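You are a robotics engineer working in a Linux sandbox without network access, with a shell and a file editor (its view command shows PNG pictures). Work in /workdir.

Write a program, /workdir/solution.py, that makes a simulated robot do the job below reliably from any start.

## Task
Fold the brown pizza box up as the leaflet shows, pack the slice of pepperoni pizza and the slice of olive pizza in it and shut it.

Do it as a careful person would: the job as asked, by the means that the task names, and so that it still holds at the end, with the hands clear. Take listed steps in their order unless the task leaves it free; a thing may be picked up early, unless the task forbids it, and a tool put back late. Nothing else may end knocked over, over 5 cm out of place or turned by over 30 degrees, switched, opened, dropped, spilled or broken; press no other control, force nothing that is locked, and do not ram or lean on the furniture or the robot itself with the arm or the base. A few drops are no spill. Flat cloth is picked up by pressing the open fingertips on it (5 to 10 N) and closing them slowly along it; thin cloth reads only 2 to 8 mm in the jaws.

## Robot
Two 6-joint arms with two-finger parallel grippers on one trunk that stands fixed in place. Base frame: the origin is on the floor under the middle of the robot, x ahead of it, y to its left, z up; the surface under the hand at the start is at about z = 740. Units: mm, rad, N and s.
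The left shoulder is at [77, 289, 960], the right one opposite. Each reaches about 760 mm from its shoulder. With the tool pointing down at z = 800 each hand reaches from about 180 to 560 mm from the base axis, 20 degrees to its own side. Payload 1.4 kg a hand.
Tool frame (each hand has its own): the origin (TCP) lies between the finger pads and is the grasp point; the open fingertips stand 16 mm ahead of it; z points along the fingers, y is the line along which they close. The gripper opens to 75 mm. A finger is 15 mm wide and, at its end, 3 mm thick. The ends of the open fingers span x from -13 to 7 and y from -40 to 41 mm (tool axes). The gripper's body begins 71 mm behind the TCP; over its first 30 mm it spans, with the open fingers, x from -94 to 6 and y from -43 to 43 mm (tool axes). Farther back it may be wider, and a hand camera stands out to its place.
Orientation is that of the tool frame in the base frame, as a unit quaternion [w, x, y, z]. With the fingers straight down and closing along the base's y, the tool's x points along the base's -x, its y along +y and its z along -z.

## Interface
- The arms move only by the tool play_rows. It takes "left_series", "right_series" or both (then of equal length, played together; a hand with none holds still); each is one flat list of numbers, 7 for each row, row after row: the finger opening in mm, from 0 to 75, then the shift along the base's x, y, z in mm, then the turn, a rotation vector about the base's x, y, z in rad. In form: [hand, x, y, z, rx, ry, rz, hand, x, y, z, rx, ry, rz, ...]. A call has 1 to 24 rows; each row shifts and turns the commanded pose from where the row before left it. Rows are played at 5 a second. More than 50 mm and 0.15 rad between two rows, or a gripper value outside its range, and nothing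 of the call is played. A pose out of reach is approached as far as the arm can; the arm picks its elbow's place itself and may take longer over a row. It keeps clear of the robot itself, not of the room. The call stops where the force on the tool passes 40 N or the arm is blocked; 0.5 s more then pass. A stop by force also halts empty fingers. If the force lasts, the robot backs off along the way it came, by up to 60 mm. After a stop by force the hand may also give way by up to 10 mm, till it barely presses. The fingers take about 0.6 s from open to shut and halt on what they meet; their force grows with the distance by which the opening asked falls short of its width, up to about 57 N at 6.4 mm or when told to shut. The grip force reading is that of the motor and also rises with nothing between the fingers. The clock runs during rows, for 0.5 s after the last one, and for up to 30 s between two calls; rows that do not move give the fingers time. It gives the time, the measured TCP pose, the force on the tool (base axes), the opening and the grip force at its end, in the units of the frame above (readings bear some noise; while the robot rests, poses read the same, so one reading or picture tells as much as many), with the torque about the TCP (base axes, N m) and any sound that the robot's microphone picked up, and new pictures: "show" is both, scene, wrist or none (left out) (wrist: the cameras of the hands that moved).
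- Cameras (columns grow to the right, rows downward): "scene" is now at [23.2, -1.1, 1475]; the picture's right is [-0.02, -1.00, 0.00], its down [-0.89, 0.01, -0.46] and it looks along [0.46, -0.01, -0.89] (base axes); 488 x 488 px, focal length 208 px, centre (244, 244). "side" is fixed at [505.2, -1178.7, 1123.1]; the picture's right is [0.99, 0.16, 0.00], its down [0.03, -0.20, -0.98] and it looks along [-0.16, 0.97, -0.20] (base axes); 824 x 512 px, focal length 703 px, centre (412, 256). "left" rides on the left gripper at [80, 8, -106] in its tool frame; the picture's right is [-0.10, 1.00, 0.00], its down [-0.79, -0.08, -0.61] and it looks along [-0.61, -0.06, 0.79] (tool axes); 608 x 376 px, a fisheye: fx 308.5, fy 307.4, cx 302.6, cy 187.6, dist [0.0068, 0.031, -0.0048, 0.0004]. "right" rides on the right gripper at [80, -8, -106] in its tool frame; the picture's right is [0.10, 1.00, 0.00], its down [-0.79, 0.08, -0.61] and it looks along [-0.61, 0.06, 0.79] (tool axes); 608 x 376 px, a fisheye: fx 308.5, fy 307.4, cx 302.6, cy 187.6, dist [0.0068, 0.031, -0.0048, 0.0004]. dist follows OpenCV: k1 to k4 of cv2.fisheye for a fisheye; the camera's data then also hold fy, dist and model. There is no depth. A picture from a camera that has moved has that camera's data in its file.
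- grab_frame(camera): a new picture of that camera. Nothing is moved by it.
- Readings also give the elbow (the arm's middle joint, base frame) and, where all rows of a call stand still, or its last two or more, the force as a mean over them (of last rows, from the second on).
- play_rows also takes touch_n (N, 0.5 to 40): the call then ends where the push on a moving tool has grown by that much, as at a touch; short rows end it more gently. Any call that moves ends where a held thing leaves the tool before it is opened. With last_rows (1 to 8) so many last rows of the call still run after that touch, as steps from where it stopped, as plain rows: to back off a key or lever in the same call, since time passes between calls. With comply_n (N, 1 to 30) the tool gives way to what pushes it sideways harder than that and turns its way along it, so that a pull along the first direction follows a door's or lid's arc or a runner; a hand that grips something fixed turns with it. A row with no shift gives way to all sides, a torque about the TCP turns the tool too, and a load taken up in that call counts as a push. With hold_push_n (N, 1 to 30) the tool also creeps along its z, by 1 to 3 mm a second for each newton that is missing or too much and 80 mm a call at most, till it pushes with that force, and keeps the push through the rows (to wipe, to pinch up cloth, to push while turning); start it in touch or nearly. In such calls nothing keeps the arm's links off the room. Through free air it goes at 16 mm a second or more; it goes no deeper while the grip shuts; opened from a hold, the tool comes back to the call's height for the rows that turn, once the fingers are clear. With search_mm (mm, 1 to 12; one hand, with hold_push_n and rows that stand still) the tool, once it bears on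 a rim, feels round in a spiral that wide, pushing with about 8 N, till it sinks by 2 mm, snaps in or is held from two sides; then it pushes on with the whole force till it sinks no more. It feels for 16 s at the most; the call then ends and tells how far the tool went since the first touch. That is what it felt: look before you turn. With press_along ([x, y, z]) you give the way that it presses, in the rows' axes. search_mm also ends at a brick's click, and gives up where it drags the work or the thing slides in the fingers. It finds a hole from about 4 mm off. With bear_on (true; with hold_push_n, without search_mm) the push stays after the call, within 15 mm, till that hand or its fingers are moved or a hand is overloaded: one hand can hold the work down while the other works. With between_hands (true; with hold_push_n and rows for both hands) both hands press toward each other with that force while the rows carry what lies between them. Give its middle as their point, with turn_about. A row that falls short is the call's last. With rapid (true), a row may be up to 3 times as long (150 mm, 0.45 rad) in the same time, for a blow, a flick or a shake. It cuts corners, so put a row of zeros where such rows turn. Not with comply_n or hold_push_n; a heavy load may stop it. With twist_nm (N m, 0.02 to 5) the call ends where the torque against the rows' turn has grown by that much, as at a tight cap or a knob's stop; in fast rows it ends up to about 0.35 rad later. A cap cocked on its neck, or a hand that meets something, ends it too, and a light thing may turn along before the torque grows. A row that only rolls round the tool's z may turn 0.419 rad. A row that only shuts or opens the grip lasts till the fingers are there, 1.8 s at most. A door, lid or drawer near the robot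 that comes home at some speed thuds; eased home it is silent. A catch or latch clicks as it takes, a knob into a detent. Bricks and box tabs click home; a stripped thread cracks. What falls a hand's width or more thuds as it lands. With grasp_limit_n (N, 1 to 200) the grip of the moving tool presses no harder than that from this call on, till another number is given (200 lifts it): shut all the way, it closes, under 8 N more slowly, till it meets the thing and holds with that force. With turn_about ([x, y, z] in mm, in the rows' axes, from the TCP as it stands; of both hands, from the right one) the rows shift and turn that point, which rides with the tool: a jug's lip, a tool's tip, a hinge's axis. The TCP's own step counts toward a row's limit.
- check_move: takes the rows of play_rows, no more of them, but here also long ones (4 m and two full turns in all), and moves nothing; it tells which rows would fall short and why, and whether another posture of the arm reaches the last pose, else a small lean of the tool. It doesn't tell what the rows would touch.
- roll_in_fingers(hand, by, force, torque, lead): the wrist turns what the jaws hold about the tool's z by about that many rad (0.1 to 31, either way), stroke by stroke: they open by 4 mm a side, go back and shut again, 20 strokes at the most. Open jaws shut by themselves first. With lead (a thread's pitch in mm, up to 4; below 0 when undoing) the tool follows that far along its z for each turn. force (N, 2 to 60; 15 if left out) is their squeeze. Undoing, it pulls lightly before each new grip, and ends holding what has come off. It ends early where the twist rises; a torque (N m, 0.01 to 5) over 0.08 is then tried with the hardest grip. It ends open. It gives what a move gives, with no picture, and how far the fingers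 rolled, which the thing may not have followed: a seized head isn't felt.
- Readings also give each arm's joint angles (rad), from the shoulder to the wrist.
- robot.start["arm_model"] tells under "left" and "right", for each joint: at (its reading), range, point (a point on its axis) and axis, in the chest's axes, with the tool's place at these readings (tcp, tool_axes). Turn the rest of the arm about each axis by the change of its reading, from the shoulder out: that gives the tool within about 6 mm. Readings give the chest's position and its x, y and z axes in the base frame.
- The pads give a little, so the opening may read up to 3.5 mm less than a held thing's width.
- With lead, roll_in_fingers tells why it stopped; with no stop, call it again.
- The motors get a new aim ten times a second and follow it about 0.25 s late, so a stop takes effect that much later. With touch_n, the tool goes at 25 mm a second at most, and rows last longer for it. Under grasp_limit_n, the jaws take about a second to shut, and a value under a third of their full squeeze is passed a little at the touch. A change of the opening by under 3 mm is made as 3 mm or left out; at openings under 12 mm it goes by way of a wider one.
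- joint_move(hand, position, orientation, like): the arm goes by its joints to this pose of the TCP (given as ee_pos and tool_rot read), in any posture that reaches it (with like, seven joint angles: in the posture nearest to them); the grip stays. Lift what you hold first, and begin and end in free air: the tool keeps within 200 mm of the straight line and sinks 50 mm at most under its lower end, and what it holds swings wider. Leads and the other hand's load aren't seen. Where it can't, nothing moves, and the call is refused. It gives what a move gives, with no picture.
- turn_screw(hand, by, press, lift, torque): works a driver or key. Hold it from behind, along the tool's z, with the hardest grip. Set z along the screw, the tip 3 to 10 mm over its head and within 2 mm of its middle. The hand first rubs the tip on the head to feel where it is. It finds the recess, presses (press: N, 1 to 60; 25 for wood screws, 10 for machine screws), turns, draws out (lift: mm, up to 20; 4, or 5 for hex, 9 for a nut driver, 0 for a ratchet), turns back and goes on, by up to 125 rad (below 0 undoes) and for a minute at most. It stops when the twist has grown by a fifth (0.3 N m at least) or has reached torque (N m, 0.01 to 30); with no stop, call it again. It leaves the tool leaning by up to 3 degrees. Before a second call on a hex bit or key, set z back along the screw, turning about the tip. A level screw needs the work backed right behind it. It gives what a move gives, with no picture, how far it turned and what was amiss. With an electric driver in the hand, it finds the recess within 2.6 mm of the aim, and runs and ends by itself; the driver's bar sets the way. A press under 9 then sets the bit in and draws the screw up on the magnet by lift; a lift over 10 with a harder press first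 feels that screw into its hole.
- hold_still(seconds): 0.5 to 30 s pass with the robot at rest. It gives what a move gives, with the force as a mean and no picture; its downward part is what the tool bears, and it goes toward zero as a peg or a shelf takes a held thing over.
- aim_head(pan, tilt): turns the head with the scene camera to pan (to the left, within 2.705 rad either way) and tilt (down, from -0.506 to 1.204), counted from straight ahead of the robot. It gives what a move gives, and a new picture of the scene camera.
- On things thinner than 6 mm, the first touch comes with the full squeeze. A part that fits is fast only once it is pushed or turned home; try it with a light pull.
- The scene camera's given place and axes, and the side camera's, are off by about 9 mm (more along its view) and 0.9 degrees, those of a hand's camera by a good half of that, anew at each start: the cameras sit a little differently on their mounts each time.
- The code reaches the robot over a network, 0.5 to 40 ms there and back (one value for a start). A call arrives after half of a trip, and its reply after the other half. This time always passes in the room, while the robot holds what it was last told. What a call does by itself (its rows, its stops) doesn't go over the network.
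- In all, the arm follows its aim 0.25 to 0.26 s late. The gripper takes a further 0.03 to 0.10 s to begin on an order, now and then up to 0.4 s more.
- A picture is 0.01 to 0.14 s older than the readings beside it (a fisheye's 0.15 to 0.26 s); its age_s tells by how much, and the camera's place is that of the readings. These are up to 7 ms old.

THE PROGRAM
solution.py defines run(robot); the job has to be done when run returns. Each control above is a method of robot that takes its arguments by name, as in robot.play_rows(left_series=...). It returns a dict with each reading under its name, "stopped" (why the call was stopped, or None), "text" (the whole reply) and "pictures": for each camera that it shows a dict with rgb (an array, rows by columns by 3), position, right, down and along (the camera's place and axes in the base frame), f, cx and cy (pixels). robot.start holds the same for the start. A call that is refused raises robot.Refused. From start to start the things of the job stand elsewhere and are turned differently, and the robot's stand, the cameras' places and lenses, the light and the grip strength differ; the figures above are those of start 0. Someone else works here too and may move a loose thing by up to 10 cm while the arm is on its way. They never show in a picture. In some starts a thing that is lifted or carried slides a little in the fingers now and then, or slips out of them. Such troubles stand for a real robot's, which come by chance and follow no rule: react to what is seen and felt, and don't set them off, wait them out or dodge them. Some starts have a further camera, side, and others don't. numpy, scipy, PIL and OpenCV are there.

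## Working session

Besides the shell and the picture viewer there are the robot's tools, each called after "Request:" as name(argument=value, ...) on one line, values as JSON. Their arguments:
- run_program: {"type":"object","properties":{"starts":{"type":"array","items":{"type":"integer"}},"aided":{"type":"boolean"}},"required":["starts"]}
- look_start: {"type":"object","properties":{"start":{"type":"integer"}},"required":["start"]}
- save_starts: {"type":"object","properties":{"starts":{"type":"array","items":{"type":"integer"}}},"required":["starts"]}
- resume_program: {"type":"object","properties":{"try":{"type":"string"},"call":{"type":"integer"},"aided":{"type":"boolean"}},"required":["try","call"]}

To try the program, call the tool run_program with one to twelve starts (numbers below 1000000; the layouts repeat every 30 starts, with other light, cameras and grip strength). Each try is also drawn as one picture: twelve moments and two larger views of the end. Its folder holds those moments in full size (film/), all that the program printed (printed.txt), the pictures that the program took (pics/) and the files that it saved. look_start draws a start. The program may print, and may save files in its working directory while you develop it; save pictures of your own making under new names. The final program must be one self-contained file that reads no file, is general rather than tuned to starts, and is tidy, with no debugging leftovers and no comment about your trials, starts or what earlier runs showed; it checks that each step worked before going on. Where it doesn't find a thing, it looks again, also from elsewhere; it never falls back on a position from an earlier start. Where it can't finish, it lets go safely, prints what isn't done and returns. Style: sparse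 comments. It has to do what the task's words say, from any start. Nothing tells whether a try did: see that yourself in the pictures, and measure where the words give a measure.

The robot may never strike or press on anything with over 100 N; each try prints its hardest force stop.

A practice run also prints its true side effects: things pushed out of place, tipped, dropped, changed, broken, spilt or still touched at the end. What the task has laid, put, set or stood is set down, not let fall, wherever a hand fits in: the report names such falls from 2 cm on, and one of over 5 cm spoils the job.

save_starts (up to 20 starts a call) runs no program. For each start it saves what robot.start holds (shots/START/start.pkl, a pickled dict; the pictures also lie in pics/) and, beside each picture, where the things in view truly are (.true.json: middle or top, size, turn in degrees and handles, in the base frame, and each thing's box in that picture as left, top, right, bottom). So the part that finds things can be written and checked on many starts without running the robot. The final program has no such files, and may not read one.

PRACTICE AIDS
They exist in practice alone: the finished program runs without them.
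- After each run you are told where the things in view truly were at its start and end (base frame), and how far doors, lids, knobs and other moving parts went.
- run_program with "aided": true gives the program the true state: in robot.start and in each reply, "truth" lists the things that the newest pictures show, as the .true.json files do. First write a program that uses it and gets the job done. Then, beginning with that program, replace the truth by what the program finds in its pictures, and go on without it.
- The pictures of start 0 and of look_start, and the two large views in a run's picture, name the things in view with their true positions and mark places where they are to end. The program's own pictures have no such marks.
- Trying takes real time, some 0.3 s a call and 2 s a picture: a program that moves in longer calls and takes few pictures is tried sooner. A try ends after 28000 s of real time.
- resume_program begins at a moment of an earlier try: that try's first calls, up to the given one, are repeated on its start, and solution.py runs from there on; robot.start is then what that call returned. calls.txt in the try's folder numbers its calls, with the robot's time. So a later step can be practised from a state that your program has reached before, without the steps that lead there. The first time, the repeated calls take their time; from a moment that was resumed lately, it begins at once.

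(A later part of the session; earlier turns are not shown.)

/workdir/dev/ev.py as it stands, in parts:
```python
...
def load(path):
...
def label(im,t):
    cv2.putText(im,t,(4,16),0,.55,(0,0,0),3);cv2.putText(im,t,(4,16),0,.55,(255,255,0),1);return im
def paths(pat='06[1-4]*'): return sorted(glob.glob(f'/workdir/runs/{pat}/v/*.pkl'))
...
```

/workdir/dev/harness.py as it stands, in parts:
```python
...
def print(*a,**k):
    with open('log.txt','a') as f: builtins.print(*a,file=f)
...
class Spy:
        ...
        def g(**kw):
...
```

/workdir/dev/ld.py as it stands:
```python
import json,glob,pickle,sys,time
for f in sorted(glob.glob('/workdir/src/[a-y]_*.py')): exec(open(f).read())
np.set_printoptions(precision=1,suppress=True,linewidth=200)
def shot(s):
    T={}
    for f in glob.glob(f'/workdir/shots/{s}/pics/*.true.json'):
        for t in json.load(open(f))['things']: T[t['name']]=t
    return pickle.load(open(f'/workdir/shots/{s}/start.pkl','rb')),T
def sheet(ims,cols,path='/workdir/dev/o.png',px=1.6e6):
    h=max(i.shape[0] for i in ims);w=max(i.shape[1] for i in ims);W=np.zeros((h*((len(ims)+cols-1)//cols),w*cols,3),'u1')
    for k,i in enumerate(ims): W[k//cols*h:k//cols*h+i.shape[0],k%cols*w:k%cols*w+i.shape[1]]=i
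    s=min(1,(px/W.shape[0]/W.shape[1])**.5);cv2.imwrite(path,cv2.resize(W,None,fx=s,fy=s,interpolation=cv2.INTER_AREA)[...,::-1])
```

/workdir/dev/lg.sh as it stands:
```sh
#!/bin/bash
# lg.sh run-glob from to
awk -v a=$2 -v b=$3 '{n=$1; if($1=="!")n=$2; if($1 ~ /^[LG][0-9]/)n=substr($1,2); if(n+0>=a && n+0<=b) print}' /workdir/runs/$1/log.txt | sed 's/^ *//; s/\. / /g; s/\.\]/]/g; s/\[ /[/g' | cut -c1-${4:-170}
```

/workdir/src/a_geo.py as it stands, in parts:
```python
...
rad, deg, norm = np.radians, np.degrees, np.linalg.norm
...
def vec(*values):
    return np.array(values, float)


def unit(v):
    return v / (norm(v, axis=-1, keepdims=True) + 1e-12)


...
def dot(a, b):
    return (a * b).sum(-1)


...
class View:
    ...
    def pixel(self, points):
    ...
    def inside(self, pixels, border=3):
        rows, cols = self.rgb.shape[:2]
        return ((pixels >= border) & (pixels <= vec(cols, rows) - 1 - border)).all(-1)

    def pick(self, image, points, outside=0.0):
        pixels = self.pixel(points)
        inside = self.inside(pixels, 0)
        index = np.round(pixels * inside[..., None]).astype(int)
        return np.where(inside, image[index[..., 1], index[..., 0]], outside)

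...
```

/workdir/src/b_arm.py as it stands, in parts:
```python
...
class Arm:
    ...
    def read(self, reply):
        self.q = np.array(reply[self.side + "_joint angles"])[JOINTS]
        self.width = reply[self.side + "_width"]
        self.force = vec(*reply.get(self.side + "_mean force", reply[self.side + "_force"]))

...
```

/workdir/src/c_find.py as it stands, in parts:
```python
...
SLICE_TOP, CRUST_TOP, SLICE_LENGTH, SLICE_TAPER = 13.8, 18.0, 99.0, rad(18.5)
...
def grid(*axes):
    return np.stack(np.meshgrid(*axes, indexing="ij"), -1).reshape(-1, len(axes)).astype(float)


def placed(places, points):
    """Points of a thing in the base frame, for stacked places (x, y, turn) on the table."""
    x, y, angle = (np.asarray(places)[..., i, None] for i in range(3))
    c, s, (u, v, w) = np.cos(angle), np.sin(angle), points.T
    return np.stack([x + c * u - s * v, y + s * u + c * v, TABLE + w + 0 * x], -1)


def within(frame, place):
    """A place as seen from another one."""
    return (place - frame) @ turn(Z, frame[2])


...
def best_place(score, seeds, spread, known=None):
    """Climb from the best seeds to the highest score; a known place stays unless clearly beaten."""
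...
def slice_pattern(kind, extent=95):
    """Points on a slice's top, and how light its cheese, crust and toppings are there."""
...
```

View /workdir/dev/o.png

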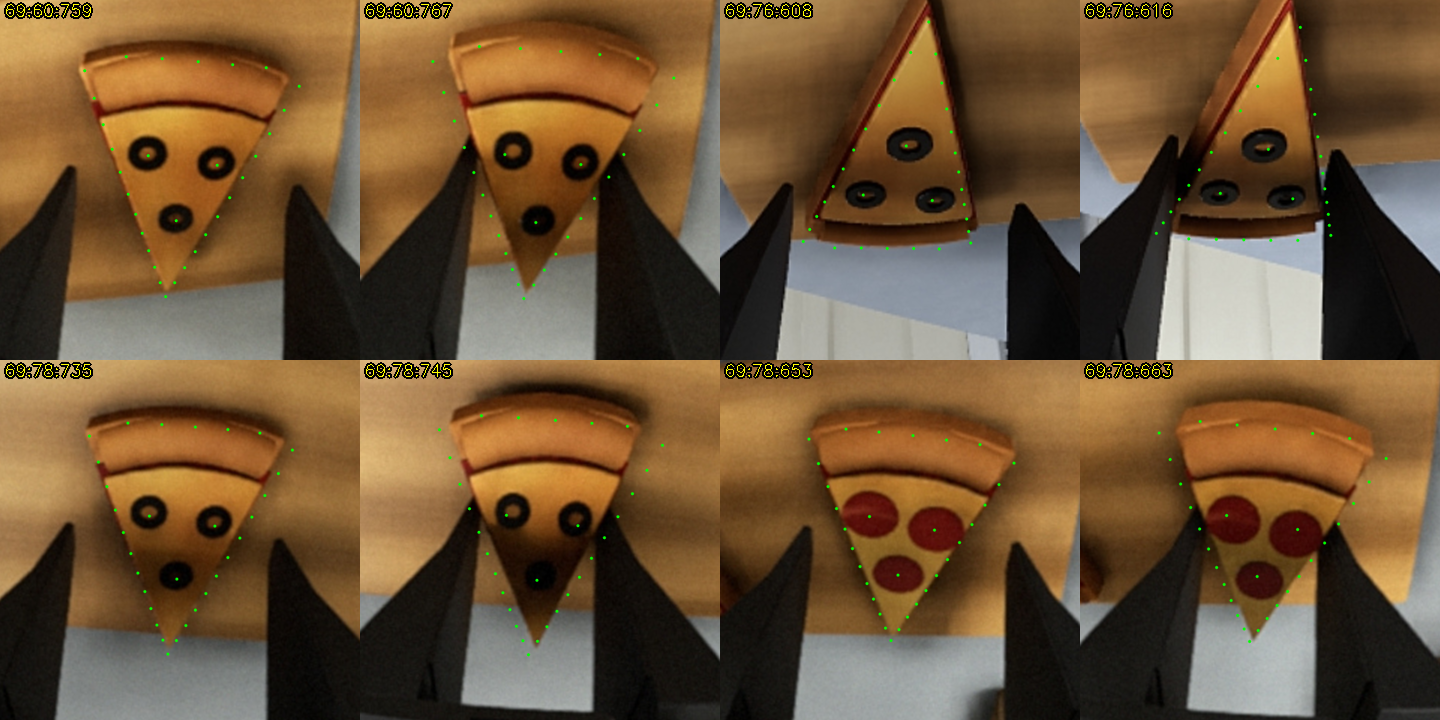

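```bash
cd /workdir && export OMP_NUM_THREADS=1; cat > /tmp/g2.py <<'EOF'
exec(open('/workdir/dev/ev.py').read())
import sys
def mk(view,kind,floor,extent,squash,degree,noise=0.01):
    spots,pattern=slice_pattern(kind,extent)
    u,v=(spots[:,:2]/50).T
    B=np.linalg.qr(np.array([u**i*v**j for i in range(degree+1) for j in range(degree+1-i)]).T)[0]
    pattern=unit(pattern-B@(B.T@pattern))
    pts=spots*vec(squash,1,1)+Z*(floor+SLICE_TOP)
    def score(places):
        seen=view.pick(view.green,placed(places,pts));seen=seen-(seen@B)@B.T
        return seen@pattern/np.sqrt(dot(seen,seen)+noise*len(spots))
    return score
def gauge(view,kind,place,floor,*a):
    seeds=place+grid(*[np.arange(-21,22,3)]*2,rad([-10,0,10]))
    return best_place(mk(view,kind,floor,*a),seeds,vec(1.5,1.5,0.05))
rng=np.random.default_rng(0);R=[]
for p in paths('069*'):
    rec=pickle.load(open(p,'rb'))
    if 'gauge' not in rec: continue
    job,v,rec=load(p);kind,place,floor=rec['gauge'];held='check_hold' in rec['by']
    if rec['id'].split(':')[1]=='76' and rng.random()<.6: continue
    o=f"{rec['id']:12s} {kind[:3]} {'H' if held else ' '}"
    for a in ([(76,s,d) for d in(0,3) for s in(.85,.9,.95)] if held else [(76,1,0),(76,1,2),(76,1,3),(76,.97,3)]):
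        f,m=gauge(v,kind,place,floor,*a);o+=f' {m:.2f}'
        if a[1] in(1,.9) and a[2]==3: e=within(place,f)*vec(1,1,57.3)
    o+=f' {e} false'
    for k in range(3):
        t=rng.uniform(0,6.3);f,m=gauge(v,kind,place+vec(45*np.cos(t),45*np.sin(t),rng.normal(0,.3)),floor,76,.9 if held else 1,3);o+=f' {m:.2f}'
    print(o,flush=True)
EOF
python3 /tmp/g2.py
```

```text
69:60:754    oli   0.89 0.90 0.90 0.91 [1.1 1.3 0.4] false 0.56 0.42 0.55
69:60:759    oli   0.90 0.92 0.91 0.92 [-0.4  0.4 -0.5] false 0.53 0.55 0.53
69:60:767    oli H 0.80 0.79 0.74 0.89 0.88 0.82 [ 0.8  0.8 -0.9] false 0.46 0.47 0.43
69:60:788    oli   0.89 0.90 0.90 0.90 [-0.4  0.9 -0.3] false 0.42 0.49 0.34
69:60:791    oli   0.89 0.91 0.91 0.92 [ 0.3  0.6 -1. ] false 0.53 0.45 0.38
69:60:799    oli H 0.79 0.72 0.63 0.90 0.82 0.71 [ 0.2 -0.6 -0.2] false 0.39 0.41 0.42
69:60:821    oli   0.87 0.89 0.89 0.90 [0.6 0.5 0.5] false 0.44 0.57 0.34
69:60:824    oli   0.87 0.90 0.90 0.91 [-0.6  2.3  0.3] false 0.51 0.45 0.49
69:60:832    oli H 0.80 0.79 0.73 0.91 0.90 0.84 [ 0.3 -0.4 -0.1] false 0.40 0.51 0.47
69:60:852    oli   0.88 0.89 0.89 0.90 [-0.7  1.8 -0.4] false 0.46 0.39 0.46
69:60:855    oli   0.88 0.90 0.89 0.90 [0.3 0.7 0.9] false 0.43 0.55 0.47
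69:60:862    oli H 0.81 0.76 0.67 0.89 0.84 0.72 [-0.   1.3 -0.5] false 0.38 0.34 0.38
69:60:884    oli   0.89 0.90 0.89 0.91 [-0.3  1.1  0.3] false 0.42 0.40 0.54
69:60:888    oli   0.89 0.91 0.90 0.92 [-0.4  2.1 -0.5] false 0.47 0.37 0.52
69:60:896    oli H 0.77 0.79 0.75 0.87 0.88 0.83 [-1.3  2.4 -2.4] false 0.40 0.41 0.43
69:60:902    oli H 0.66 0.66 0.61 0.82 0.83 0.79 [-0.2  5.1  0.3] false 0.48 0.48 0.50
69:60:982    pep   0.95 0.94 0.94 0.94 [-0.9 -0.9 -0.2] false 0.49 0.64 0.63
69:60:985    pep   0.93 0.94 0.94 0.94 [ 0.4 -1.1  0.5] false 0.65 0.64 0.65
69:60:993    pep H 0.89 0.90 0.88 0.91 0.92 0.90 [ 0.8  1.1 -0.2] false 0.48 0.46 0.64
69:60:999    pep H 0.84 0.84 0.82 0.91 0.91 0.89 [ 0.3 -3.1 -0.9] false 0.62 0.49 0.62
69:65:628    oli   0.91 0.92 0.92 0.91 [-0.5 -1.4 -0.3] false 0.47 0.54 0.33
69:65:632    oli   0.89 0.93 0.92 0.92 [0.5 0.2 0.2] false 0.52 0.49 0.54
69:65:639    oli H 0.82 0.82 0.77 0.91 0.92 0.86 [1.  1.  0.4] false 0.41 0.43 0.41
69:65:658    oli   0.86 0.89 0.89 0.88 [0.7 1.3 0.1] false 0.48 0.52 0.51
69:65:662    oli   0.78 0.87 0.87 0.85 [-0.5 -0.8 -0.6] false 0.50 0.49 0.37
69:65:670    oli H 0.63 0.67 0.65 0.76 0.81 0.76 [ 1.4  2.4 -0.1] false 0.40 0.40 0.33
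69:65:691    oli   0.87 0.90 0.90 0.89 [ 0.6  0.2 -0.2] false 0.48 0.48 0.47
69:65:695    oli   0.80 0.87 0.87 0.85 [-0.7 -1.   0.1] false 0.42 0.54 0.48
69:65:702    oli H 0.66 0.69 0.68 0.78 0.81 0.78 [ 1.  -3.2 -0.4] false 0.40 0.29 0.31
69:65:725    oli   0.85 0.89 0.89 0.87 [0.6 0.3 0.9] false 0.47 0.58 0.52
69:65:729    oli   0.79 0.88 0.88 0.85 [ 0.1  0.1 -0.7] false 0.43 0.51 0.54
69:65:738    oli H 0.63 0.65 0.61 0.79 0.81 0.73 [1.1 1.5 1. ] false 0.40 0.38 0.40
69:65:768    oli   0.92 0.93 0.93 0.91 [ 0.2 -0.8  0.2] false 0.52 0.53 0.54
69:65:771    oli   0.90 0.93 0.93 0.92 [ 0.2 -0.  -0.5] false 0.53 0.52 0.56
69:65:779    oli H 0.80 0.83 0.80 0.88 0.92 0.88 [ 0.3 -0.8 -1.3] false 0.43 0.54 0.27
69:65:785    oli H 0.67 0.69 0.65 0.86 0.89 0.85 [-0.6  3.9  0.5] false 0.35 0.44 0.35
69:65:830    pep   0.94 0.94 0.94 0.93 [-0.8 -1.1 -0.9] false 0.61 0.61 0.61
69:65:836    pep   0.93 0.93 0.93 0.92 [ 1.4  0.7 -0.5] false 0.45 0.56 0.58
69:65:846    pep H 0.88 0.89 0.86 0.90 0.92 0.89 [1.3 2.1 1.2] false 0.45 0.46 0.58
69:65:852    pep H 0.82 0.83 0.80 0.89 0.90 0.86 [ 0.4 -2.1  1.1] false 0.44 0.43 0.55
69:66:693    oli   0.91 0.92 0.92 0.91 [ 0.1 -1.  -1. ] false 0.36 0.59 0.57
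69:66:697    oli   0.88 0.92 0.92 0.90 [-0.8  1.1  0.4] false 0.56 0.48 0.52
69:66:704    oli H 0.79 0.83 0.79 0.85 0.90 0.86 [ 1.7 -0.7  0.7] false 0.50 0.47 0.39
69:66:727    oli   0.91 0.93 0.93 0.91 [ 0.   0.4 -0.6] false 0.56 0.55 0.54
69:66:730    oli   0.88 0.92 0.92 0.90 [ 0.7 -0.9 -0.4] false 0.52 0.40 0.52
69:66:737    oli H 0.79 0.83 0.78 0.86 0.90 0.85 [ 1.8 -2.2  1.1] false 0.37 0.50 0.41
69:66:758    oli   0.91 0.93 0.93 0.92 [-0.7  0.3 -0.7] false 0.53 0.52 0.51
69:66:762    oli   0.88 0.92 0.92 0.90 [-0.1 -1.1  0.2] false 0.50 0.50 0.58
69:66:769    oli H 0.80 0.82 0.76 0.87 0.91 0.83 [ 1.9 -2.6  0.6] false 0.37 0.47 0.41
69:76:640    oli   0.87 0.90 0.90 0.88 [ 2.3 -0.1  0.2] false 0.45 0.40 0.37
69:76:653    oli H 0.64 0.65 0.63 0.73 0.76 0.73 [-0.6  1.8  0.2] false 0.54 0.41 0.41
69:76:693    oli   0.80 0.90 0.91 0.91 [ 1.1  0.1 -0.3] false 0.52 0.49 0.57
69:76:698    oli   0.77 0.91 0.91 0.89 [-1.5 -0.4 -0.4] false 0.40 0.43 0.45
69:76:729    oli   0.74 0.87 0.87 0.87 [-0.1 -0.5 -0.1] false 0.50 0.35 0.51
69:76:739    oli H 0.44 0.45 0.43 0.79 0.83 0.78 [ 0.7 -3.2  0.1] false 0.38 0.37 0.34
69:76:761    oli   0.74 0.87 0.88 0.87 [ 0.4 -0.2  0.5] false 0.36 0.43 0.41
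69:76:764    oli   0.71 0.90 0.90 0.89 [-0.7  0.4 -0.3] false 0.40 0.40 0.41
69:76:774    oli H 0.51 0.53 0.49 0.82 0.84 0.76 [ 1.   1.1 -0.6] false 0.40 0.44 0.43
69:76:841    oli H 0.61 0.53 0.46 0.75 0.63 0.53 [-0.5  8.3 -2.5] false 0.45 0.42 0.40
69:76:861    oli   0.75 0.89 0.89 0.88 [-0.8  0.4 -1.3] false 0.42 0.57 0.38
69:76:865    oli   0.68 0.88 0.89 0.87 [0.3 0.4 0.1] false 0.38 0.44 0.58
69:76:872    oli H 0.39 0.42 0.39 0.78 0.83 0.76 [ 0.5 -2.1 -0.7] false 0.40 0.39 0.39
69:76:893    oli   0.75 0.89 0.89 0.88 [-1.4  0.2 -1. ] false 0.40 0.57 0.42
69:76:927    oli   0.76 0.88 0.89 0.88 [ 0.1 -1.1 -0.4] false 0.56 0.41 0.36
69:76:930    oli   0.74 0.90 0.90 0.90 [-0.9 -0.4  1.1] false 0.43 0.45 0.40
69:76:977    oli H 0.48 0.48 0.43 0.83 0.82 0.70 [ 0.9 -0.7 -1.4] false 0.42 0.47 0.38
69:76:999    oli   0.89 0.92 0.92 0.90 [-1.3 -1.1 -0. ] false 0.58 0.51 0.51
69:76:1036   oli   0.74 0.91 0.91 0.90 [-0.2 -0.1 -0.2] false 0.45 0.39 0.60
69:78:647    pep   0.95 0.94 0.93 0.93 [-0.2 -3.6  0.8] false 0.48 0.51 0.58
69:78:653    pep   0.95 0.94 0.94 0.94 [ 0.1  0.2 -0.3] false 0.50 0.55 0.50
69:78:663    pep H 0.92 0.93 0.90 0.92 0.92 0.88 [ 0.5 -2.3 -0.5] false 0.56 0.54 0.56
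69:78:669    pep H 0.88 0.87 0.84 0.89 0.89 0.85 [-0.1  5.6 -0.4] false 0.48 0.46 0.45
69:78:729    oli   0.84 0.90 0.90 0.90 [0.7 0.7 0.8] false 0.45 0.56 0.48
69:78:735    oli   0.74 0.89 0.88 0.89 [-0.7  1.4 -1.3] false 0.44 0.44 0.44
69:78:745    oli H 0.49 0.48 0.43 0.82 0.77 0.65 [0.4 2.  0.9] false 0.41 0.41 0.36
69:78:772    oli   0.85 0.91 0.91 0.91 [ 2.  -2.3 -0.1] false 0.43 0.43 0.47
69:78:777    oli   0.75 0.89 0.89 0.89 [-1.   2.9  0.3] false 0.41 0.42 0.43
69:78:786    oli H 0.50 0.50 0.47 0.82 0.79 0.70 [ 0.4 -0.  -0. ] false 0.39 0.40 0.40
69:78:812    oli   0.82 0.89 0.89 0.90 [ 0.1 -0.4 -0.8] false 0.44 0.54 0.49
69:78:816    oli   0.78 0.90 0.90 0.90 [ 0.9  0.4 -0.3] false 0.43 0.42 0.50
69:78:823    oli H 0.46 0.49 0.49 0.78 0.83 0.78 [ 0.9 -1.   0.5] false 0.46 0.43 0.43
69:78:851    oli   0.83 0.89 0.89 0.90 [ 1.1 -1.6 -0.3] false 0.56 0.44 0.55
69:78:857    oli   0.75 0.89 0.88 0.89 [-0.1  1.7 -1.3] false 0.48 0.43 0.48
69:78:867    oli H 0.45 0.50 0.52 0.74 0.82 0.84 [ 1.4 -0.7  1.1] false 0.37 0.39 0.37
69:78:895    oli   0.84 0.90 0.91 0.91 [ 0.8 -1.1  0.6] false 0.45 0.50 0.50
69:78:901    oli   0.76 0.90 0.89 0.89 [-0.4  1.7 -0.5] false 0.43 0.53 0.56
69:78:911    oli H 0.54 0.53 0.48 0.83 0.78 0.68 [ 0.3 -0.5  0.3] false 0.38 0.39 0.42
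69:78:937    oli   0.86 0.91 0.91 0.91 [ 0.5 -0.8 -1.3] false 0.49 0.48 0.59
69:78:943    oli   0.74 0.89 0.89 0.89 [-0.   1.6  0.9] false 0.47 0.42 0.51
69:78:953    oli H 0.52 0.51 0.46 0.83 0.77 0.66 [ 0.3 -1.1 -0.6] false 0.40 0.37 0.41
69:78:978    oli   0.86 0.91 0.91 0.91 [ 1.8 -1.6 -0.4] false 0.42 0.63 0.49
69:78:982    oli   0.77 0.90 0.90 0.90 [-0.5  1.1  0.1] false 0.45 0.55 0.56
69:78:990    oli H 0.53 0.50 0.45 0.79 0.71 0.59 [-0.7  5.5 -0.9] false 0.40 0.42 0.41
69:78:1014   oli   0.84 0.89 0.90 0.90 [ 1.2 -1.3 -0.4] false 0.46 0.61 0.61
69:78:1017   oli   0.77 0.89 0.89 0.90 [-0.4  2.1  0.5] false 0.49 0.40 0.43
69:78:1028   oli H 0.52 0.50 0.47 0.82 0.77 0.66 [-0.  -0.1  0.7] false 0.36 0.40 0.38
69:78:1054   oli   0.85 0.90 0.89 0.90 [ 0.2 -0.6 -1.6] false 0.46 0.61 0.48
69:78:1058   oli   0.78 0.90 0.90 0.90 [ 0.5  0.7 -1.3] false 0.56 0.56 0.52
69:78:1068   oli H 0.52 0.52 0.48 0.82 0.78 0.68 [0.3 0.7 1.2] false 0.44 0.36 0.42
69:78:1096   oli   0.85 0.91 0.91 0.91 [ 0.5  0.4 -0.5] false 0.42 0.49 0.47
69:78:1102   oli   0.77 0.90 0.90 0.91 [-0.6  0.9 -0.7] false 0.57 0.38 0.56
69:78:1112   oli H 0.45 0.51 0.53 0.73 0.81 0.82 [ 2.7 -3.9  0.9] false 0.42 0.42 0.42
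69:78:1140   oli   0.84 0.90 0.90 0.90 [ 0.5 -1.1  0.2] false 0.54 0.46 0.49
69:78:1144   oli   0.76 0.89 0.89 0.90 [-0.6  2.4  0. ] false 0.39 0.59 0.50
69:78:1154   oli H 0.50 0.53 0.51 0.81 0.84 0.78 [ 0.2  1.1 -0.4] false 0.33 0.43 0.41
69:78:1180   oli   0.84 0.90 0.90 0.90 [ 1.5 -1.4 -0.3] false 0.47 0.47 0.60
69:78:1186   oli   0.77 0.89 0.89 0.90 [-1.  2.  0.] false 0.44 0.45 0.52
69:78:1196   oli H 0.43 0.49 0.49 0.74 0.81 0.83 [1.5 0.1 1.8] false 0.44 0.39 0.38
```

```bash
cd /workdir && ls runs/069_start66 | head -50 | tr '\n' ' '; echo; dev/lg.sh 069_start66 762 775 200; echo; grep -n "STEP 14" runs/067_start6/log.txt; awk '/STEP 14/,/STEP 15/' runs/067_start6/log.txt | grep -v "route\|park" | cut -c1-170 | grep -n "!\|  S[0-9]" | head -40
```

```text
calls.txt ck1.key ck1.pkl ck10.key ck10.pkl ck11.key ck11.pkl ck12.key ck12.pkl ck13.key ck13.pkl ck14.key ck14.pkl ck2.key ck2.pkl ck3.key ck3.pkl ck4.key ck4.pkl ck5.key ck5.pkl ck6.key ck6.pkl ck7.key ck7.pkl ck8.key ck8.pkl ck9.key ck9.pkl film.png log.txt printed.txt solution.py v 
G762 olive 0.88 rise 0.9 floor 12 moved [-0.3 -0.8 -0.3] err [0.9 -2.9 -1.7] 12.0 0
763 take:2351 r[-5 -218 17] lag[0.9 -0.2 -1 ] w64.1 g0.1 F[-0 0 1] |  391 146 741 12.0 0
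764 clench:1167 r[-6 -218 14] lag[1.5 0 1.9] w39.6 g5.3 F[-0 -0 1] |  391 146 741 12.0 0
765 clench:1167 r[-6 -218 14] lag[1.5 0 1.9] w39.6 g5.1 F[-1 -0 1] |  391 146 741 12.0 0
766 clench:1167 r[-4 -218 19] lag[-0.5 -0.4 0.1] w39.6 g5.1 F[-0 -0 -2] |  391 146 741 12.0 0
767 check_hold:2319 r[-4 -218 35] lag[-0.4 0 0.8] w39.6 g5.2 F[0 -0 -0] |  391 146 741 12.0 0
768 sight:2313 r[-4 -218 35] lag[-0.2 0.1 0.8] w39.6 g4.8 F[-0 -0 -2] |  391 146 741 12.0 0
G769 olive 0.66 rise -11.5 floor 31 moved [2  -7.7 -0.5] err [8.2 -1.3 -1.6] 33.0 0
770 serve:2332 r[-9 -220 90] lag[-3.2 1.9 -1.5] w39.6 g4.9 F[-0 -1 -1] |  391 146 741 12.0 0
! 771 stopped in row 21 (right hand): the held thing left the tool; the commanded pose is now the measured one
771 serve:2332 r[-23 -22 92] lag[-1.5 2.5 -1.2] w28.4 g0.0 F[-2 -2 -1] |  391 146 741 12.0 0
! 773 FAILED stopped in row 21 (right hand): the held thing lef pack:2308 serve:2332 visit:1183 play:1120
774 park:1189 r[-247 -568 231] lag[-29.1 -4.1 0.8] w0.0 g19.0 F[1 -1 1] |  391 146 741 12.0 0
775 park:1189 r[-277 -568 232] lag[0.7 -4.8 -0.5] w0.0 g18.9 F[1 -1 0] |  391 146 741 12.0 0

656:STEP 14 call 647 1561s cpu126 pack the slices
5:  S651 pepperoni [ 439.8 -181.8  -95.2] 0.89 [ 3.4 -3.4 -0.3]
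6:  S651 pepperoni [ 440.  -182.   -96.6] 0.89 [ 3.6 -3.6 -1.7]
7:  S651 olive [425.5 -73.1  86.4] 0.85 [ 0.4 -0.7 -0.7]
8:  S651 olive [425.5 -73.1  86.4] 0.85 [ 0.4 -0.7 -0.7]
12:  S655 olive [438.9 -72.3  86.7] 0.68 [13.8  0.1 -0.4]
13:  S655 olive [439.1 -72.3  86.8] 0.68 [14.   0.1 -0.4]
22:! 664 stopped in row 7 (right hand): the held thing left the tool; the commanded pose is now the measured one
24:! 666 FAILED stopped in row 7 (right hand): the held thing left pack:2198 serve:2218 play:1077
31:  S675 olive [420.9 -69.4  85.1] 0.83 [-1.3  1.1 -2.1]
32:  S675 olive [421.  -69.6  86.1] 0.83 [-1.1  0.9 -1.1]
36:  S679 olive [435.7 -71.3  86.5] 0.69 [13.6 -0.9 -0.6]
37:  S679 olive [435.7 -71.4  86.6] 0.69 [13.6 -0.9 -0.6]
62:  S704 pepperoni [408.4 216.9  14.8] 0.45 [-29.  395.3 109.6]
63:  S704 pepperoni [408.6 216.7  16.3] 0.44 [-28.8 395.1 111.1]
64:  S704 olive [ 418.9  208.7 -105.5] 0.38 [ 24.4   6.2 134.4]
65:  S704 olive [ 418.8  208.9 -105.2] 0.38 [ 24.3   6.4 134.7]
69:  S708 olive [ 439.3 -178.5  -95.4] 0.61 [  44.8 -381.   144.5]
70:  S708 olive [ 439.5 -178.2  -93.8] 0.61 [  45.  -380.7  146. ]
74:  S713 olive [395.7 200.3 120. ] 0.83 [ 1.1 -2.2 -0.1]
75:  S713 olive [395.5 200.4 119.6] 0.83 [ 1.  -2.1 -0.5]
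79:  S718 pepperoni [ 446.8 -179.4  -95. ] 0.90 [ 9.4 -1.  -0.1]
80:  S718 pepperoni [ 446.9 -179.2  -94.7] 0.90 [ 9.5 -0.8  0.2]
90:! 728 stopped in row 7 (right hand): the held thing left the tool; the commanded pose is now the measured one
92:! 730 FAILED stopped in row 7 (right hand): the held thing left pack:2198 serve:2218 play:1077
99:  S739 pepperoni [ 443.5 -182.7  -95.7] 0.91 [ 1.1 -1.3 -0.9]
100:  S739 pepperoni [ 443.5 -182.7  -95.9] 0.91 [ 1.1 -1.3 -1. ]
104:  S743 pepperoni [ 451.  -182.4  -94.7] 0.89 [ 8.6 -1.   0.1]
105:  S743 pepperoni [ 451.  -182.4  -94.8] 0.89 [ 8.6 -1.   0.1]
126:! 764 right hand out of reach, approached as far as the arm can row 1 (row 1: the arm can't take that pose from this posture; short by 0.0 mm and 0.07 rad)
128:! 766 FAILED an arm fell short pack:2198 serve:2223 lay:2237 play:1077
136:  S777 pepperoni [ 220.9 -114.7  136.9] 0.38 [-190.7 -249.2 -161.3]
137:  S777 pepperoni [ 216.6 -111.3  157.9] 0.40 [-195.1 -245.8 -140.3]
141:  S782 pepperoni [414.5 130.5 -62.6] 0.89 [ 2.8 -4.  -0.7]
142:  S782 pepperoni [414.6 130.6 -62.4] 0.89 [ 2.9 -4.  -0.6]
```

```bash
cd /workdir && for d in runs/06[3-9]_*; do n=$(awk '/STEP 1[0-9].*pack/,/STEP 1[0-9].*shut/' $d/log.txt 2>/dev/null | wc -l); [ "$n" -gt 0 ] && echo "$d $n lines; held-left: $(awk '/STEP 1[0-9].*pack/,/STEP 1[0-9].*shut/' $d/log.txt | grep -c 'held thing left') thud: $(awk '/STEP 1[0-9].*pack/,/STEP 1[0-9].*shut/' $d/log.txt | grep -c thud)"; done
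```

```text
runs/064_start15 60 lines; held-left: 0 thud: 0
runs/064_start21 82 lines; held-left: 0 thud: 0
runs/064_start22 61 lines; held-left: 0 thud: 0
runs/066_start2 257 lines; held-left: 0 thud: 0
runs/066_start26 84 lines; held-left: 0 thud: 0
runs/066_start8 111 lines; held-left: 0 thud: 0
runs/067_start0 979 lines; held-left: 1 thud: 0
runs/067_start16 253 lines; held-left: 0 thud: 0
runs/067_start27 91 lines; held-left: 0 thud: 0
runs/067_start3 83 lines; held-left: 0 thud: 0
runs/067_start4 88 lines; held-left: 0 thud: 0
runs/067_start5 115 lines; held-left: 0 thud: 0
runs/067_start6 154 lines; held-left: 4 thud: 0
runs/069_start60 345 lines; held-left: 0 thud: 0
runs/069_start65 292 lines; held-left: 0 thud: 0
runs/069_start66 882 lines; held-left: 1 thud: 0
runs/069_start76 563 lines; held-left: 0 thud: 0
runs/069_start78 673 lines; held-left: 0 thud: 0
```

```bash
cd /workdir && dev/lg.sh 069_start75 201 300 190 | grep -v "park\|route" | head -90; grep -h "Sweeper" runs/06[7-9]*/log.txt | sed 's/.*Sweeper//' | awk '{print $1,$2,$3}' | sed 's/,cos.*//' | sort | uniq -c | sort -rn | head -40
```

```text
201 run:2686 l[88 -34 80] lag[1.6 -1.1 -2.1] w45.2 g0.1 F[0 -0 -1] |  383 276 742 38.0 0
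203 pinch:1967 l[91 -35 73] lag[0.9 0.2 -0.5] w45.2 g0.0 F[-1 1 -0] |  383 276 742 38.0 0
204 pinch:1971 l[91 -35 73] lag[0.7 0.4 -0.4] w45.2 g0.0 F[-2 1 0] |  383 276 742 38.0 0
L205 l ok0.72 e[-0.1 -1.5  0.1] 
206 pinch:1974 l[91 -35 66] lag[0.9 0 0.3] w45.2 g0.0 F[0 -0 0] |  383 276 742 38.0 0
207 pinch:1976 l[87 -34 14] lag[2.9 -1.3 0.2] w45.2 g0.1 F[0 0 1] |  383 276 742 38.0 0
208 pinch:1976 l[89 -35 12] lag[-0.4 0.3 1.1] w45.2 g0.0 F[1 -1 -1] |  383 276 742 38.0 0
209 clench:1167 l[86 -34 10] lag[0.5 -0.9 3.5] w2.7 g26.1 F[1 -1 -0] | s+=91 382 276 742 38.0 0
210 pinch:1980 l[87 -34 11] lag[-0.1 -0.9 3.5] w2.3 g33.5 F[2 -1 -0] |  382 276 742 38.0 0
211 carry:1957 l[-55 -71 11] lag[3.5 -2.9 4.6] w2.3 g33.3 F[1 -2 -0] |  302 230 742 -7.0 0
212 carry:1957 l[-50 -77 17] lag[-0.1 1.7 -1.4] w2.3 g33.8 F[-0 -1 -1] | s+=88 308 229 745 -7.0 2
213 carry:1963 l[91 -35 81] lag[-3.4 -0.1 -2.7] w45.2 g0.1 F[0 0 -0] | s+=78 308 229 742 -7.0 0
L214 l ok0.55 e[-0   1.4  0.2] 
215 hold_down:2061 l[54 119 64] lag[5.4 48.2 -1.6] w0.0 g41.9 F[1 0 -1] |  308 229 742 -7.0 0
216 hold_down:2061 l[56 169 61] lag[4 -1.4 0.8] w0.0 g41.6 F[2 -0 -0] |  308 229 742 -7.0 0
217 clench:1167 l[55 169 61] lag[4.3 -2 0.8] w0.0 g41.9 F[1 0 -0] |  308 229 742 -7.0 0
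218 hold_down:2067 l[52 174 1] lag[7.9 -3.9 0.8] w0.0 g41.6 F[1 1 24] |  308 229 742 -7.0 0
219 fold_ear:2076 r[136 -154 96] lag[-12.8 20.1 -3.3] w74.9 g0.0 F[-2 -3 -1] |  308 229 742 -7.0 0
220 fold_ear:2076 r[123 -135 91] lag[-0.4 0.4 2.5] w74.9 g0.0 F[-2 -1 -0] |  308 229 742 -7.0 0
221 fold_ear:2077 r[122 -134 91] lag[0.5 -0.6 2.4] w74.9 g0.0 F[-2 -2 0] |  308 229 742 -7.0 0
L222 r ok0.77 e[-1.4 -0.9  0.2] s+=78-1 fe+=-0+1 
223 clench:1167 r[121 -132 78] lag[0.3 0.2 0.8] w0.0 g37.2 F[2 2 -0] |  308 229 742 -7.0 0
224 fold_ear:2082 r[108 -136 3] lag[3.5 3.8 5.9] w0.0 g37.7 F[0 -0 2] |  308 229 742 -7.0 0
225 fold_ear:2082 r[108 -131 7] lag[3.4 -1 1.6] w0.0 g37.2 F[-0 0 0] |  308 229 742 -7.0 0
226 fold_ear:2082 r[110 -130 9] lag[-0.3 -0.2 -0.7] w0.0 g37.6 F[1 1 -1] |  308 229 742 -7.0 0
227 fold_ear:2086 r[79 -41 19] lag[-4.6 -3.7 -2.8] w0.0 g37.2 F[-2 -3 1] | s+=68 fe+=172 308 229 742 -7.0 0
228 fold_ear:2089 r[47 -100 16] lag[-1.2 -2 6.9] w0.0 g37.6 F[1 3 -1] | fe+=94 308 229 742 -7.0 0
231 inspect:1850 r[48 -123 127] lag[-0.3 -0.1 -2 ] w74.5 g0.1 F[2 2 -0] |  308 229 742 -7.0 0
232 inspect:1851 r[48 -123 127] lag[-0.1 0 -1.8] w74.5 g0.1 F[1 2 0] |  308 229 742 -7.0 0
L233 r ok0.86 e[-1.6  0.1  0 ] s+=68-2 fe+=91+0 
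234 run:2686 l[-100 240 235] lag[1.7 -4.2 -2.2] w0.0 g42.1 F[0 -0 -1] |  308 229 742 -7.0 0
237 pinch:1967 l[87 -33 74] lag[4.6 0.5 -1 ] w45.6 g0.0 F[-0 -0 1] |  308 229 742 -7.0 0
238 pinch:1971 l[90 -33 73] lag[1.5 0.3 -0.9] w45.6 g0.0 F[0 -0 1] |  308 229 742 -7.0 0
L239 l ok0.74 e[-1  -0.5  0.1] 
240 pinch:1974 l[97 -33 68] lag[-0.4 -1.6 -1.5] w45.6 g0.1 F[-2 0 0] |  308 229 742 -7.0 0
241 pinch:1976 l[91 -34 16] lag[0.3 -0.9 -1.8] w45.6 g0.1 F[-0 1 1] |  308 229 742 -7.0 0
242 pinch:1976 l[91 -34 13] lag[0.1 -0.7 1.1] w45.6 g0.1 F[-1 0 1] |  308 229 742 -7.0 0
243 clench:1167 l[86 -36 15] lag[0.6 0.8 -0.7] w2.7 g17.7 F[1 -0 -0] | s+=91 307 228 742 -7.0 0
244 pinch:1980 l[85 -36 14] lag[1.2 0.8 -0.3] w2.3 g34.0 F[1 0 1] |  307 228 741 -7.0 0
245 carry:1957 l[149 30 18] lag[0.2 0.2 -1.8] w2.3 g33.6 F[-1 1 -0] | s+=89 368 263 743 7.0 1
246 carry:1963 l[89 -36 81] lag[-2.3 0.6 -3.5] w45.2 g0.0 F[-0 0 -1] | s+=78 368 263 742 7.0 0
L247 l ok0.72 e[0.3 -0.4  0.5] 
248 hold_down:2061 l[43 129 62] lag[16 40.6 0.4] w0.0 g38.9 F[1 1 1] |  368 263 742 7.0 0
249 hold_down:2061 l[56 170 60] lag[2.5 -0.4 3.3] w0.0 g38.7 F[-0 -0 -1] |  368 263 742 7.0 0
250 clench:1167 l[57 171 59] lag[1.3 -1.3 3.3] w0.0 g38.6 F[-0 -0 1] |  368 263 742 7.0 0
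251 hold_down:2067 l[55 169 0] lag[5.2 0.7 1.8] w0.0 g38.6 F[1 -1 24] |  368 263 742 7.0 0
252 fold_ear:2076 r[-121 -135 92] lag[2.6 0.8 0.2] w74.5 g0.0 F[1 0 1] |  368 263 742 7.0 0
253 fold_ear:2077 r[-121 -135 91] lag[2.8 0.5 0.8] w74.5 g0.0 F[-0 0 1] |  368 263 742 7.0 0
L254 r ok0.51 e[-1   1.8 -0.2] s-=70+0 fe-=-0-0 
255 clench:1167 r[-122 -133 76] lag[1.1 1.2 1.6] w0.0 g41.1 F[0 0 1] |  368 263 742 7.0 0
256 fold_ear:2082 r[-114 -137 4] lag[3.3 4.2 3.3] w0.0 g41.9 F[-2 -3 4] |  368 263 742 7.0 0
257 fold_ear:2082 r[-112 -133 6] lag[1.2 1 1.5] w0.0 g41.7 F[-1 -0 1] |  368 263 742 7.0 0
258 fold_ear:2086 r[-89 -45 13] lag[10.6 1.4 3.8] w0.0 g41.6 F[-0 -1 1] | s-=67 fe-=39 368 263 742 7.0 0
259 fold_ear:2089 r[-54 -110 21] lag[4.9 7.9 6.1] w0.0 g41.9 F[1 2 -2] | fe-=35 368 263 742 7.0 0
261 inspect:1850 r[-88 -124 122] lag[-0.1 -7.6 -1.5] w74.9 g0.2 F[-1 -3 -0] |  368 263 742 7.0 0
262 inspect:1851 r[-88 -130 121] lag[0.1 -1.2 -0.5] w74.9 g0.0 F[-1 -2 -0] |  368 263 742 7.0 0
L263 r ok0.69 e[-1   1.5  0.2] s-=67-0 fe-=35+0 
266 hold_down:2061 l[-7 42 64] lag[5.9 -0.5 -1.2] w0.0 g38.8 F[0 1 -0] |  368 263 742 7.0 0
267 clench:1167 l[-3 41 63] lag[1.9 0.7 -0.5] w0.0 g38.9 F[-0 0 0] |  368 263 742 7.0 0
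268 hold_down:2067 l[-3 39 2] lag[2.5 0.7 0 ] w0.0 g38.5 F[-0 0 24] |  368 263 741 7.0 0
269 fold_ear:2076 r[-123 -130 92] lag[4.5 -3.7 -1.3] w74.9 g0.1 F[-1 -0 1] |  368 263 741 7.0 0
270 fold_ear:2077 r[-122 -129 94] lag[3.2 -5.6 -2.4] w74.9 g0.0 F[-0 0 1] |  368 263 741 7.0 0
L271 r ok0.51 e[-1.1  1.9 -0.2] s-=67+0 fe-=35+0 
272 clench:1167 r[-98 -130 90] lag[0.1 -2.2 -3.8] w0.0 g35.2 F[-1 -1 0] |  368 263 741 7.0 0
273 fold_ear:2082 r[-87 -132 18] lag[1.3 -0.6 -1.1] w0.0 g35.3 F[-1 -1 0] |  368 263 741 7.0 0
274 fold_ear:2086 r[-89 -44 14] lag[9.4 -0.4 3.5] w0.0 g35.1 F[-1 -1 0] | s-=65 fe-=42 368 263 741 7.0 0
275 fold_ear:2089 r[-52 -102 27] lag[0.8 -1 2 ] w0.0 g35.1 F[1 2 -1] | fe-=36 368 263 741 7.0 0
277 inspect:1850 r[-90 -124 121] lag[1.7 -7.4 -0.7] w74.9 g0.1 F[-2 -2 0] |  368 263 742 7.0 0
278 inspect:1851 r[-90 -131 121] lag[1.8 -1 -0.4] w74.9 g0.1 F[-1 -2 -0] |  368 263 742 7.0 0
L279 r ok0.69 e[-1   0.9  0.2] s-=65-0 fe-=36+0 
282 hold_down:2061 l[-7 40 62] lag[6.6 1.9 0.4] w0.0 g39.3 F[0 0 0] |  368 263 742 7.0 0
283 clench:1167 l[-3 38 62] lag[1.9 4.2 1.2] w0.0 g38.3 F[1 -0 1] |  368 263 742 7.0 0
284 hold_down:2067 l[-4 39 2] lag[4 1.3 0.3] w0.0 g38.5 F[2 1 23] |  368 263 741 7.0 0
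285 fold_ear:2076 r[-122 -133 94] lag[3 -1.2 -3.5] w74.9 g0.0 F[0 0 0] |  368 263 741 7.0 0
286 fold_ear:2077 r[-122 -131 95] lag[3 -2.7 -4 ] w74.9 g0.1 F[-0 0 1] |  368 263 741 7.0 0
L287 r ok0.55 e[-1.8  1.9 -0.1] s-=65-0 fe-=36+0 
288 clench:1167 r[-95 -133 91] lag[-3.6 0.9 -3.9] w0.0 g41.6 F[-1 -2 0] |  368 263 741 7.0 0
289 fold_ear:2082 r[-89 -134 16] lag[3 1.4 1.3] w0.0 g41.9 F[-1 -0 0] |  368 263 741 7.0 0
290 fold_ear:2082 r[-86 -131 19] lag[-0.2 -2.6 -1.6] w0.0 g41.6 F[-1 -1 -1] |  368 263 741 7.0 0
291 fold_ear:2082 r[-85 -132 17] lag[-0.8 -1 -0.1] w0.0 g41.5 F[-2 -1 1] |  368 263 741 7.0 0
292 fold_ear:2086 r[-90 -45 14] lag[9.9 0.5 3.8] w0.0 g41.6 F[-1 -2 1] | s-=63 fe-=43 368 263 741 7.0 0
293 fold_ear:2089 r[-59 -111 24] lag[7.2 8.1 6.3] w0.0 g41.9 F[1 1 -2] | fe-=35 368 263 741 7.0 0
295 inspect:1850 r[-92 -127 118] lag[4 -4.5 2.7] w74.9 g0.0 F[-2 -2 -1] |  368 263 742 7.0 0
296 inspect:1851 r[-92 -132 118] lag[3.3 0.3 2.4] w74.9 g0.1 F[-1 -3 -0] |  368 263 742 7.0 0
L297 r ok0.68 e[-1.5  0.9  0.3] s-=63-0 fe-=35+0 
300 hold_down:2061 l[-4 41 61] lag[2.7 1.5 1.9] w0.0 g38.9 F[0 -1 0] |  368 263 742 7.0 0
      9 hea30.0,twi45.0,lea[0 0]
      7 hea90.0,twi0.0,lea[0 0]
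      7 hea90.0,twi0.0,lea[ 0 -32]
      7 hea60.0,twi0.0,lea[0 0]
      6 hea300.0,twi0.0,lea[0 0]
      5 hea300.0,twi0.0,lea[ 0 -16]
      4 hea330.0,twi-45.0,lea[ 0 16]
      2 hea330.0,twi-45.0,lea[0 0]
      2 hea30.0,twi45.0,lea[ 0 16]
      2 hea270.0,twi0.0,lea[0 0]
      2 hea120.0,twi-90.0,lea[ 0 -16]
      1 hea90.0,twi-90.0,lea[ 0 -16]
      1 hea90.0,twi-45.0,lea[ 0 -16]
      1 hea60.0,twi-90.0,lea[ 0 16]
      1 hea60.0,twi-45.0,lea[0 0]
      1 hea330.0,twi45.0,lea[ 0 -32]
      1 hea330.0,twi0.0,lea[0 0]
      1 hea330.0,twi0.0,lea[ 0 -16]
      1 hea330.0,twi-90.0,lea[ 0 16]
      1 hea300.0,twi0.0,lea[-18 0]
      1 hea30.0,twi45.0,lea[-18 0]
      1 hea30.0,twi0.0,lea[0 0]
      1 hea270.0,twi0.0,lea[-18 0]
      1 hea270.0,twi0.0,lea[ 0 -16]
      1 hea240.0,twi0.0,lea[0 0]
      1 hea0.0,twi0.0,lea[ 0 -16]
```

```bash
cd /workdir && cat dev/mk.sh dev/sub.py; sed -n '/^def cut_panels/,$p' src/a_geo.py; sed -n 1,30p src/a_geo.py
```

```text
#!/bin/bash
# usage: mk.sh 'STRICT=1;RESCUE=1;LAST=99'
cd /workdir; { echo "import os;os.environ['OPENBLAS_NUM_THREADS']='1'"; for f in src/[a-y]_*.py dev/harness.py; do cat $f; echo; echo; done; echo "STRICT=1;RESCUE=1;LAST=99;$1"; } > solution.py; python3 -c "import solution"
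def sub(p,*prs):
    p=p if '/' in p else __import__('glob').glob('/workdir/src/*'+p+'.py')[0]
    s=open(p).read()
    for a,b in zip(prs[::2],prs[1::2]):
        assert a in s,a
        s=s.replace(a,b)
    open(p,'w').write(s)

def between(p,a,b,new):
    p=__import__('glob').glob('/workdir/src/*'+p+'.py')[0];s=open(p).read();i=s.index(a);j=s.index(b,i);open(p,'w').write(s[:i]+new+s[j:])
def cut_panels():
    """name: parent, a point on the crease, the way out from it, outline (flat, anticlockwise)."""
    panels = {
        "base": (None, (0, 0), (0, 0), mirrored([(86.5, -91.5), (86.5, 91.5)])),
        "front": ("base", (0, -91.5), (0, -1), mirrored([(88, -139.7), (88, -91.5)])),
        "top": ("front", (0, -139.7), (0, -1), mirrored([(84, -146.5), (84, -139.7)])),
        "inner": ("top", (0, -146.5), (0, -1), mirrored(
            [(30, -191), (32, -193.7), (64, -193.7), (65.5, -191), (81.7, -191), (84, -146.5)])),
        "back": ("base", (0, 91.5), (0, 1), mirrored([(86.3, 91.5), (86.3, 139.7)])),
        "lid": ("back", (0, 139.7), (0, 1), mirrored([(82, 139.7), (82, 312.8)])),
        "flap": ("lid", (0, 312.8), (0, 1), mirrored([(78, 312.8), (66, 353.5)])),
    }
    paired = {
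        "side": ("base", (86.5, 0), (1, 0),
                 [(86.5, -88.3), (134.7, -88.3), (134.7, 88.3), (86.5, 88.3)]),
        "front ear": ("side", (111, -88.3), (0, -1),
                      [(90, -146.5), (124, -146.5), (133, -129), (133, -88.3), (90, -88.3)]),
        "back ear": ("side", (111, 88.3), (0, 1),
                     [(89.7, 88.3), (132.7, 88.3), (132.7, 124.5), (123.5, 144), (89.7, 144)]),
        "wing": ("lid", (82, 238), (1, 0),
                 [(82, 146.5), (90, 148.3), (100, 154), (107, 162.5), (113, 172), (122, 191),
                  (122, 290.5), (82, 306.4)]),
    }
    for sign in (1, -1):
        for name, (parent, point, out, outline) in paired.items():
            panels[name, sign] = (
                (parent, sign) if parent in paired else parent,
                (sign * point[0], point[1]), (sign * out[0], out[1]),
                [(sign * x, y) for x, y in outline[::sign]])
    return {name: (parent, vec(*point, 0), vec(*out, 0), np.c_[outline, np.zeros(len(outline))])
            for name, (parent, point, out, outline) in panels.items()}


PANELS = cut_panels()
HINGES = list(PANELS)[1:]


def panel_frames(place, angles):
    """Each panel's frame; with no place, in the box's own frame."""
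    frames = {"base": (np.zeros(3), np.eye(3)) if place is None else
              (vec(place[0], place[1], TABLE + CARD / 2), turn(Z, place[2]))}
    for name, angle in zip(HINGES, angles):
        parent, point, out, _ = PANELS[name]
        p, r = frames[parent]
        own = r @ turn(cross(out, Z), angle)
        frames[name] = p + r @ point - own @ point, own
    return frames
import re
from collections import namedtuple
from contextlib import contextmanager, suppress
from functools import cached_property
from itertools import product

import cv2
import numpy as np
from scipy.ndimage import gaussian_filter
from scipy.optimize import least_squares
from scipy.spatial.transform import Rotation

TABLE = 740.0
CARD = 2.8
TIP = 16.0
EAR_FOLD = 168
JOINTS = [0, 1, 3, 4, 5, 6]
X, Y, Z = np.eye(3)
DOWN = np.diag([-1.0, 1.0, -1.0])
rad, deg, norm = np.radians, np.degrees, np.linalg.norm


class Failed(Exception):
    pass


class OutOfReach(Failed):
    pass
```

```bash
cd /workdir && export OMP_NUM_THREADS=1; rm -f dev/o.png; cat > /tmp/u1.py <<'EOF'
exec(open('/workdir/dev/ev.py').read())
ims=[];n=0
for p in paths('069_start66'):
    rec=pickle.load(open(p,'rb'))
    if rec['n']<772 or rec['cam']=='scene' or 'slice of olive pizza' not in rec['T']: continue
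    n+=1
    if n>12: break
    job,v,rec=load(p);t=rec['T']['slice of olive pizza'];u=v.pixel(vec(*t['centre']));print(rec['id'],t['centre'],t['yaw'],t['tilt'],u.round())
    if len(ims)<4 and v.inside(u,30):
        L=np.log(v.smooth+10);g=lambda a,lo,hi:np.repeat(np.uint8(np.clip((a-lo)/(hi-lo),0,1)*255)[...,None],3,2)
        ims.append(np.hstack([label(v.rgb.copy(),rec['id']),g(L[...,0]-L[...,1],0,.8),g(L[...,0]-L[...,2],0,1.6)]))
cv2.imwrite('/workdir/dev/o.png',cv2.resize(np.vstack(ims[:3]),None,fx=.8,fy=.8,interpolation=cv2.INTER_AREA)[...,::-1])
EOF
python3 /tmp/u1.py
```

```text
69:66:778 [402.0, 139.0, 752.0] 68.0 180 [329. 109.]
69:66:782 [402.0, 139.0, 752.0] 68.0 180 [386. 256.]
69:66:786 [402.0, 139.0, 752.0] 68.0 180 [332. 109.]
69:66:790 [402.0, 139.0, 752.0] 68.0 180 [301. 233.]
69:66:793 [402.0, 139.0, 752.0] 68.0 180 [393. 285.]
69:66:796 [402.0, 139.0, 752.0] 68.0 180 [281. 222.]
69:66:800 [402.0, 139.0, 752.0] 68.0 180 [326.   8.]
69:66:805 [402.0, 139.0, 752.0] 68.0 180 [ 286. -137.]
69:66:810 [402.0, 139.0, 752.0] 68.0 180 [270. 105.]
69:66:815 [402.0, 139.0, 752.0] 68.0 180 [149. 180.]
69:66:820 [402.0, 139.0, 752.0] 68.0 180 [414. -88.]
69:66:824 [402.0, 139.0, 752.0] 68.0 180 [140. 180.]
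```

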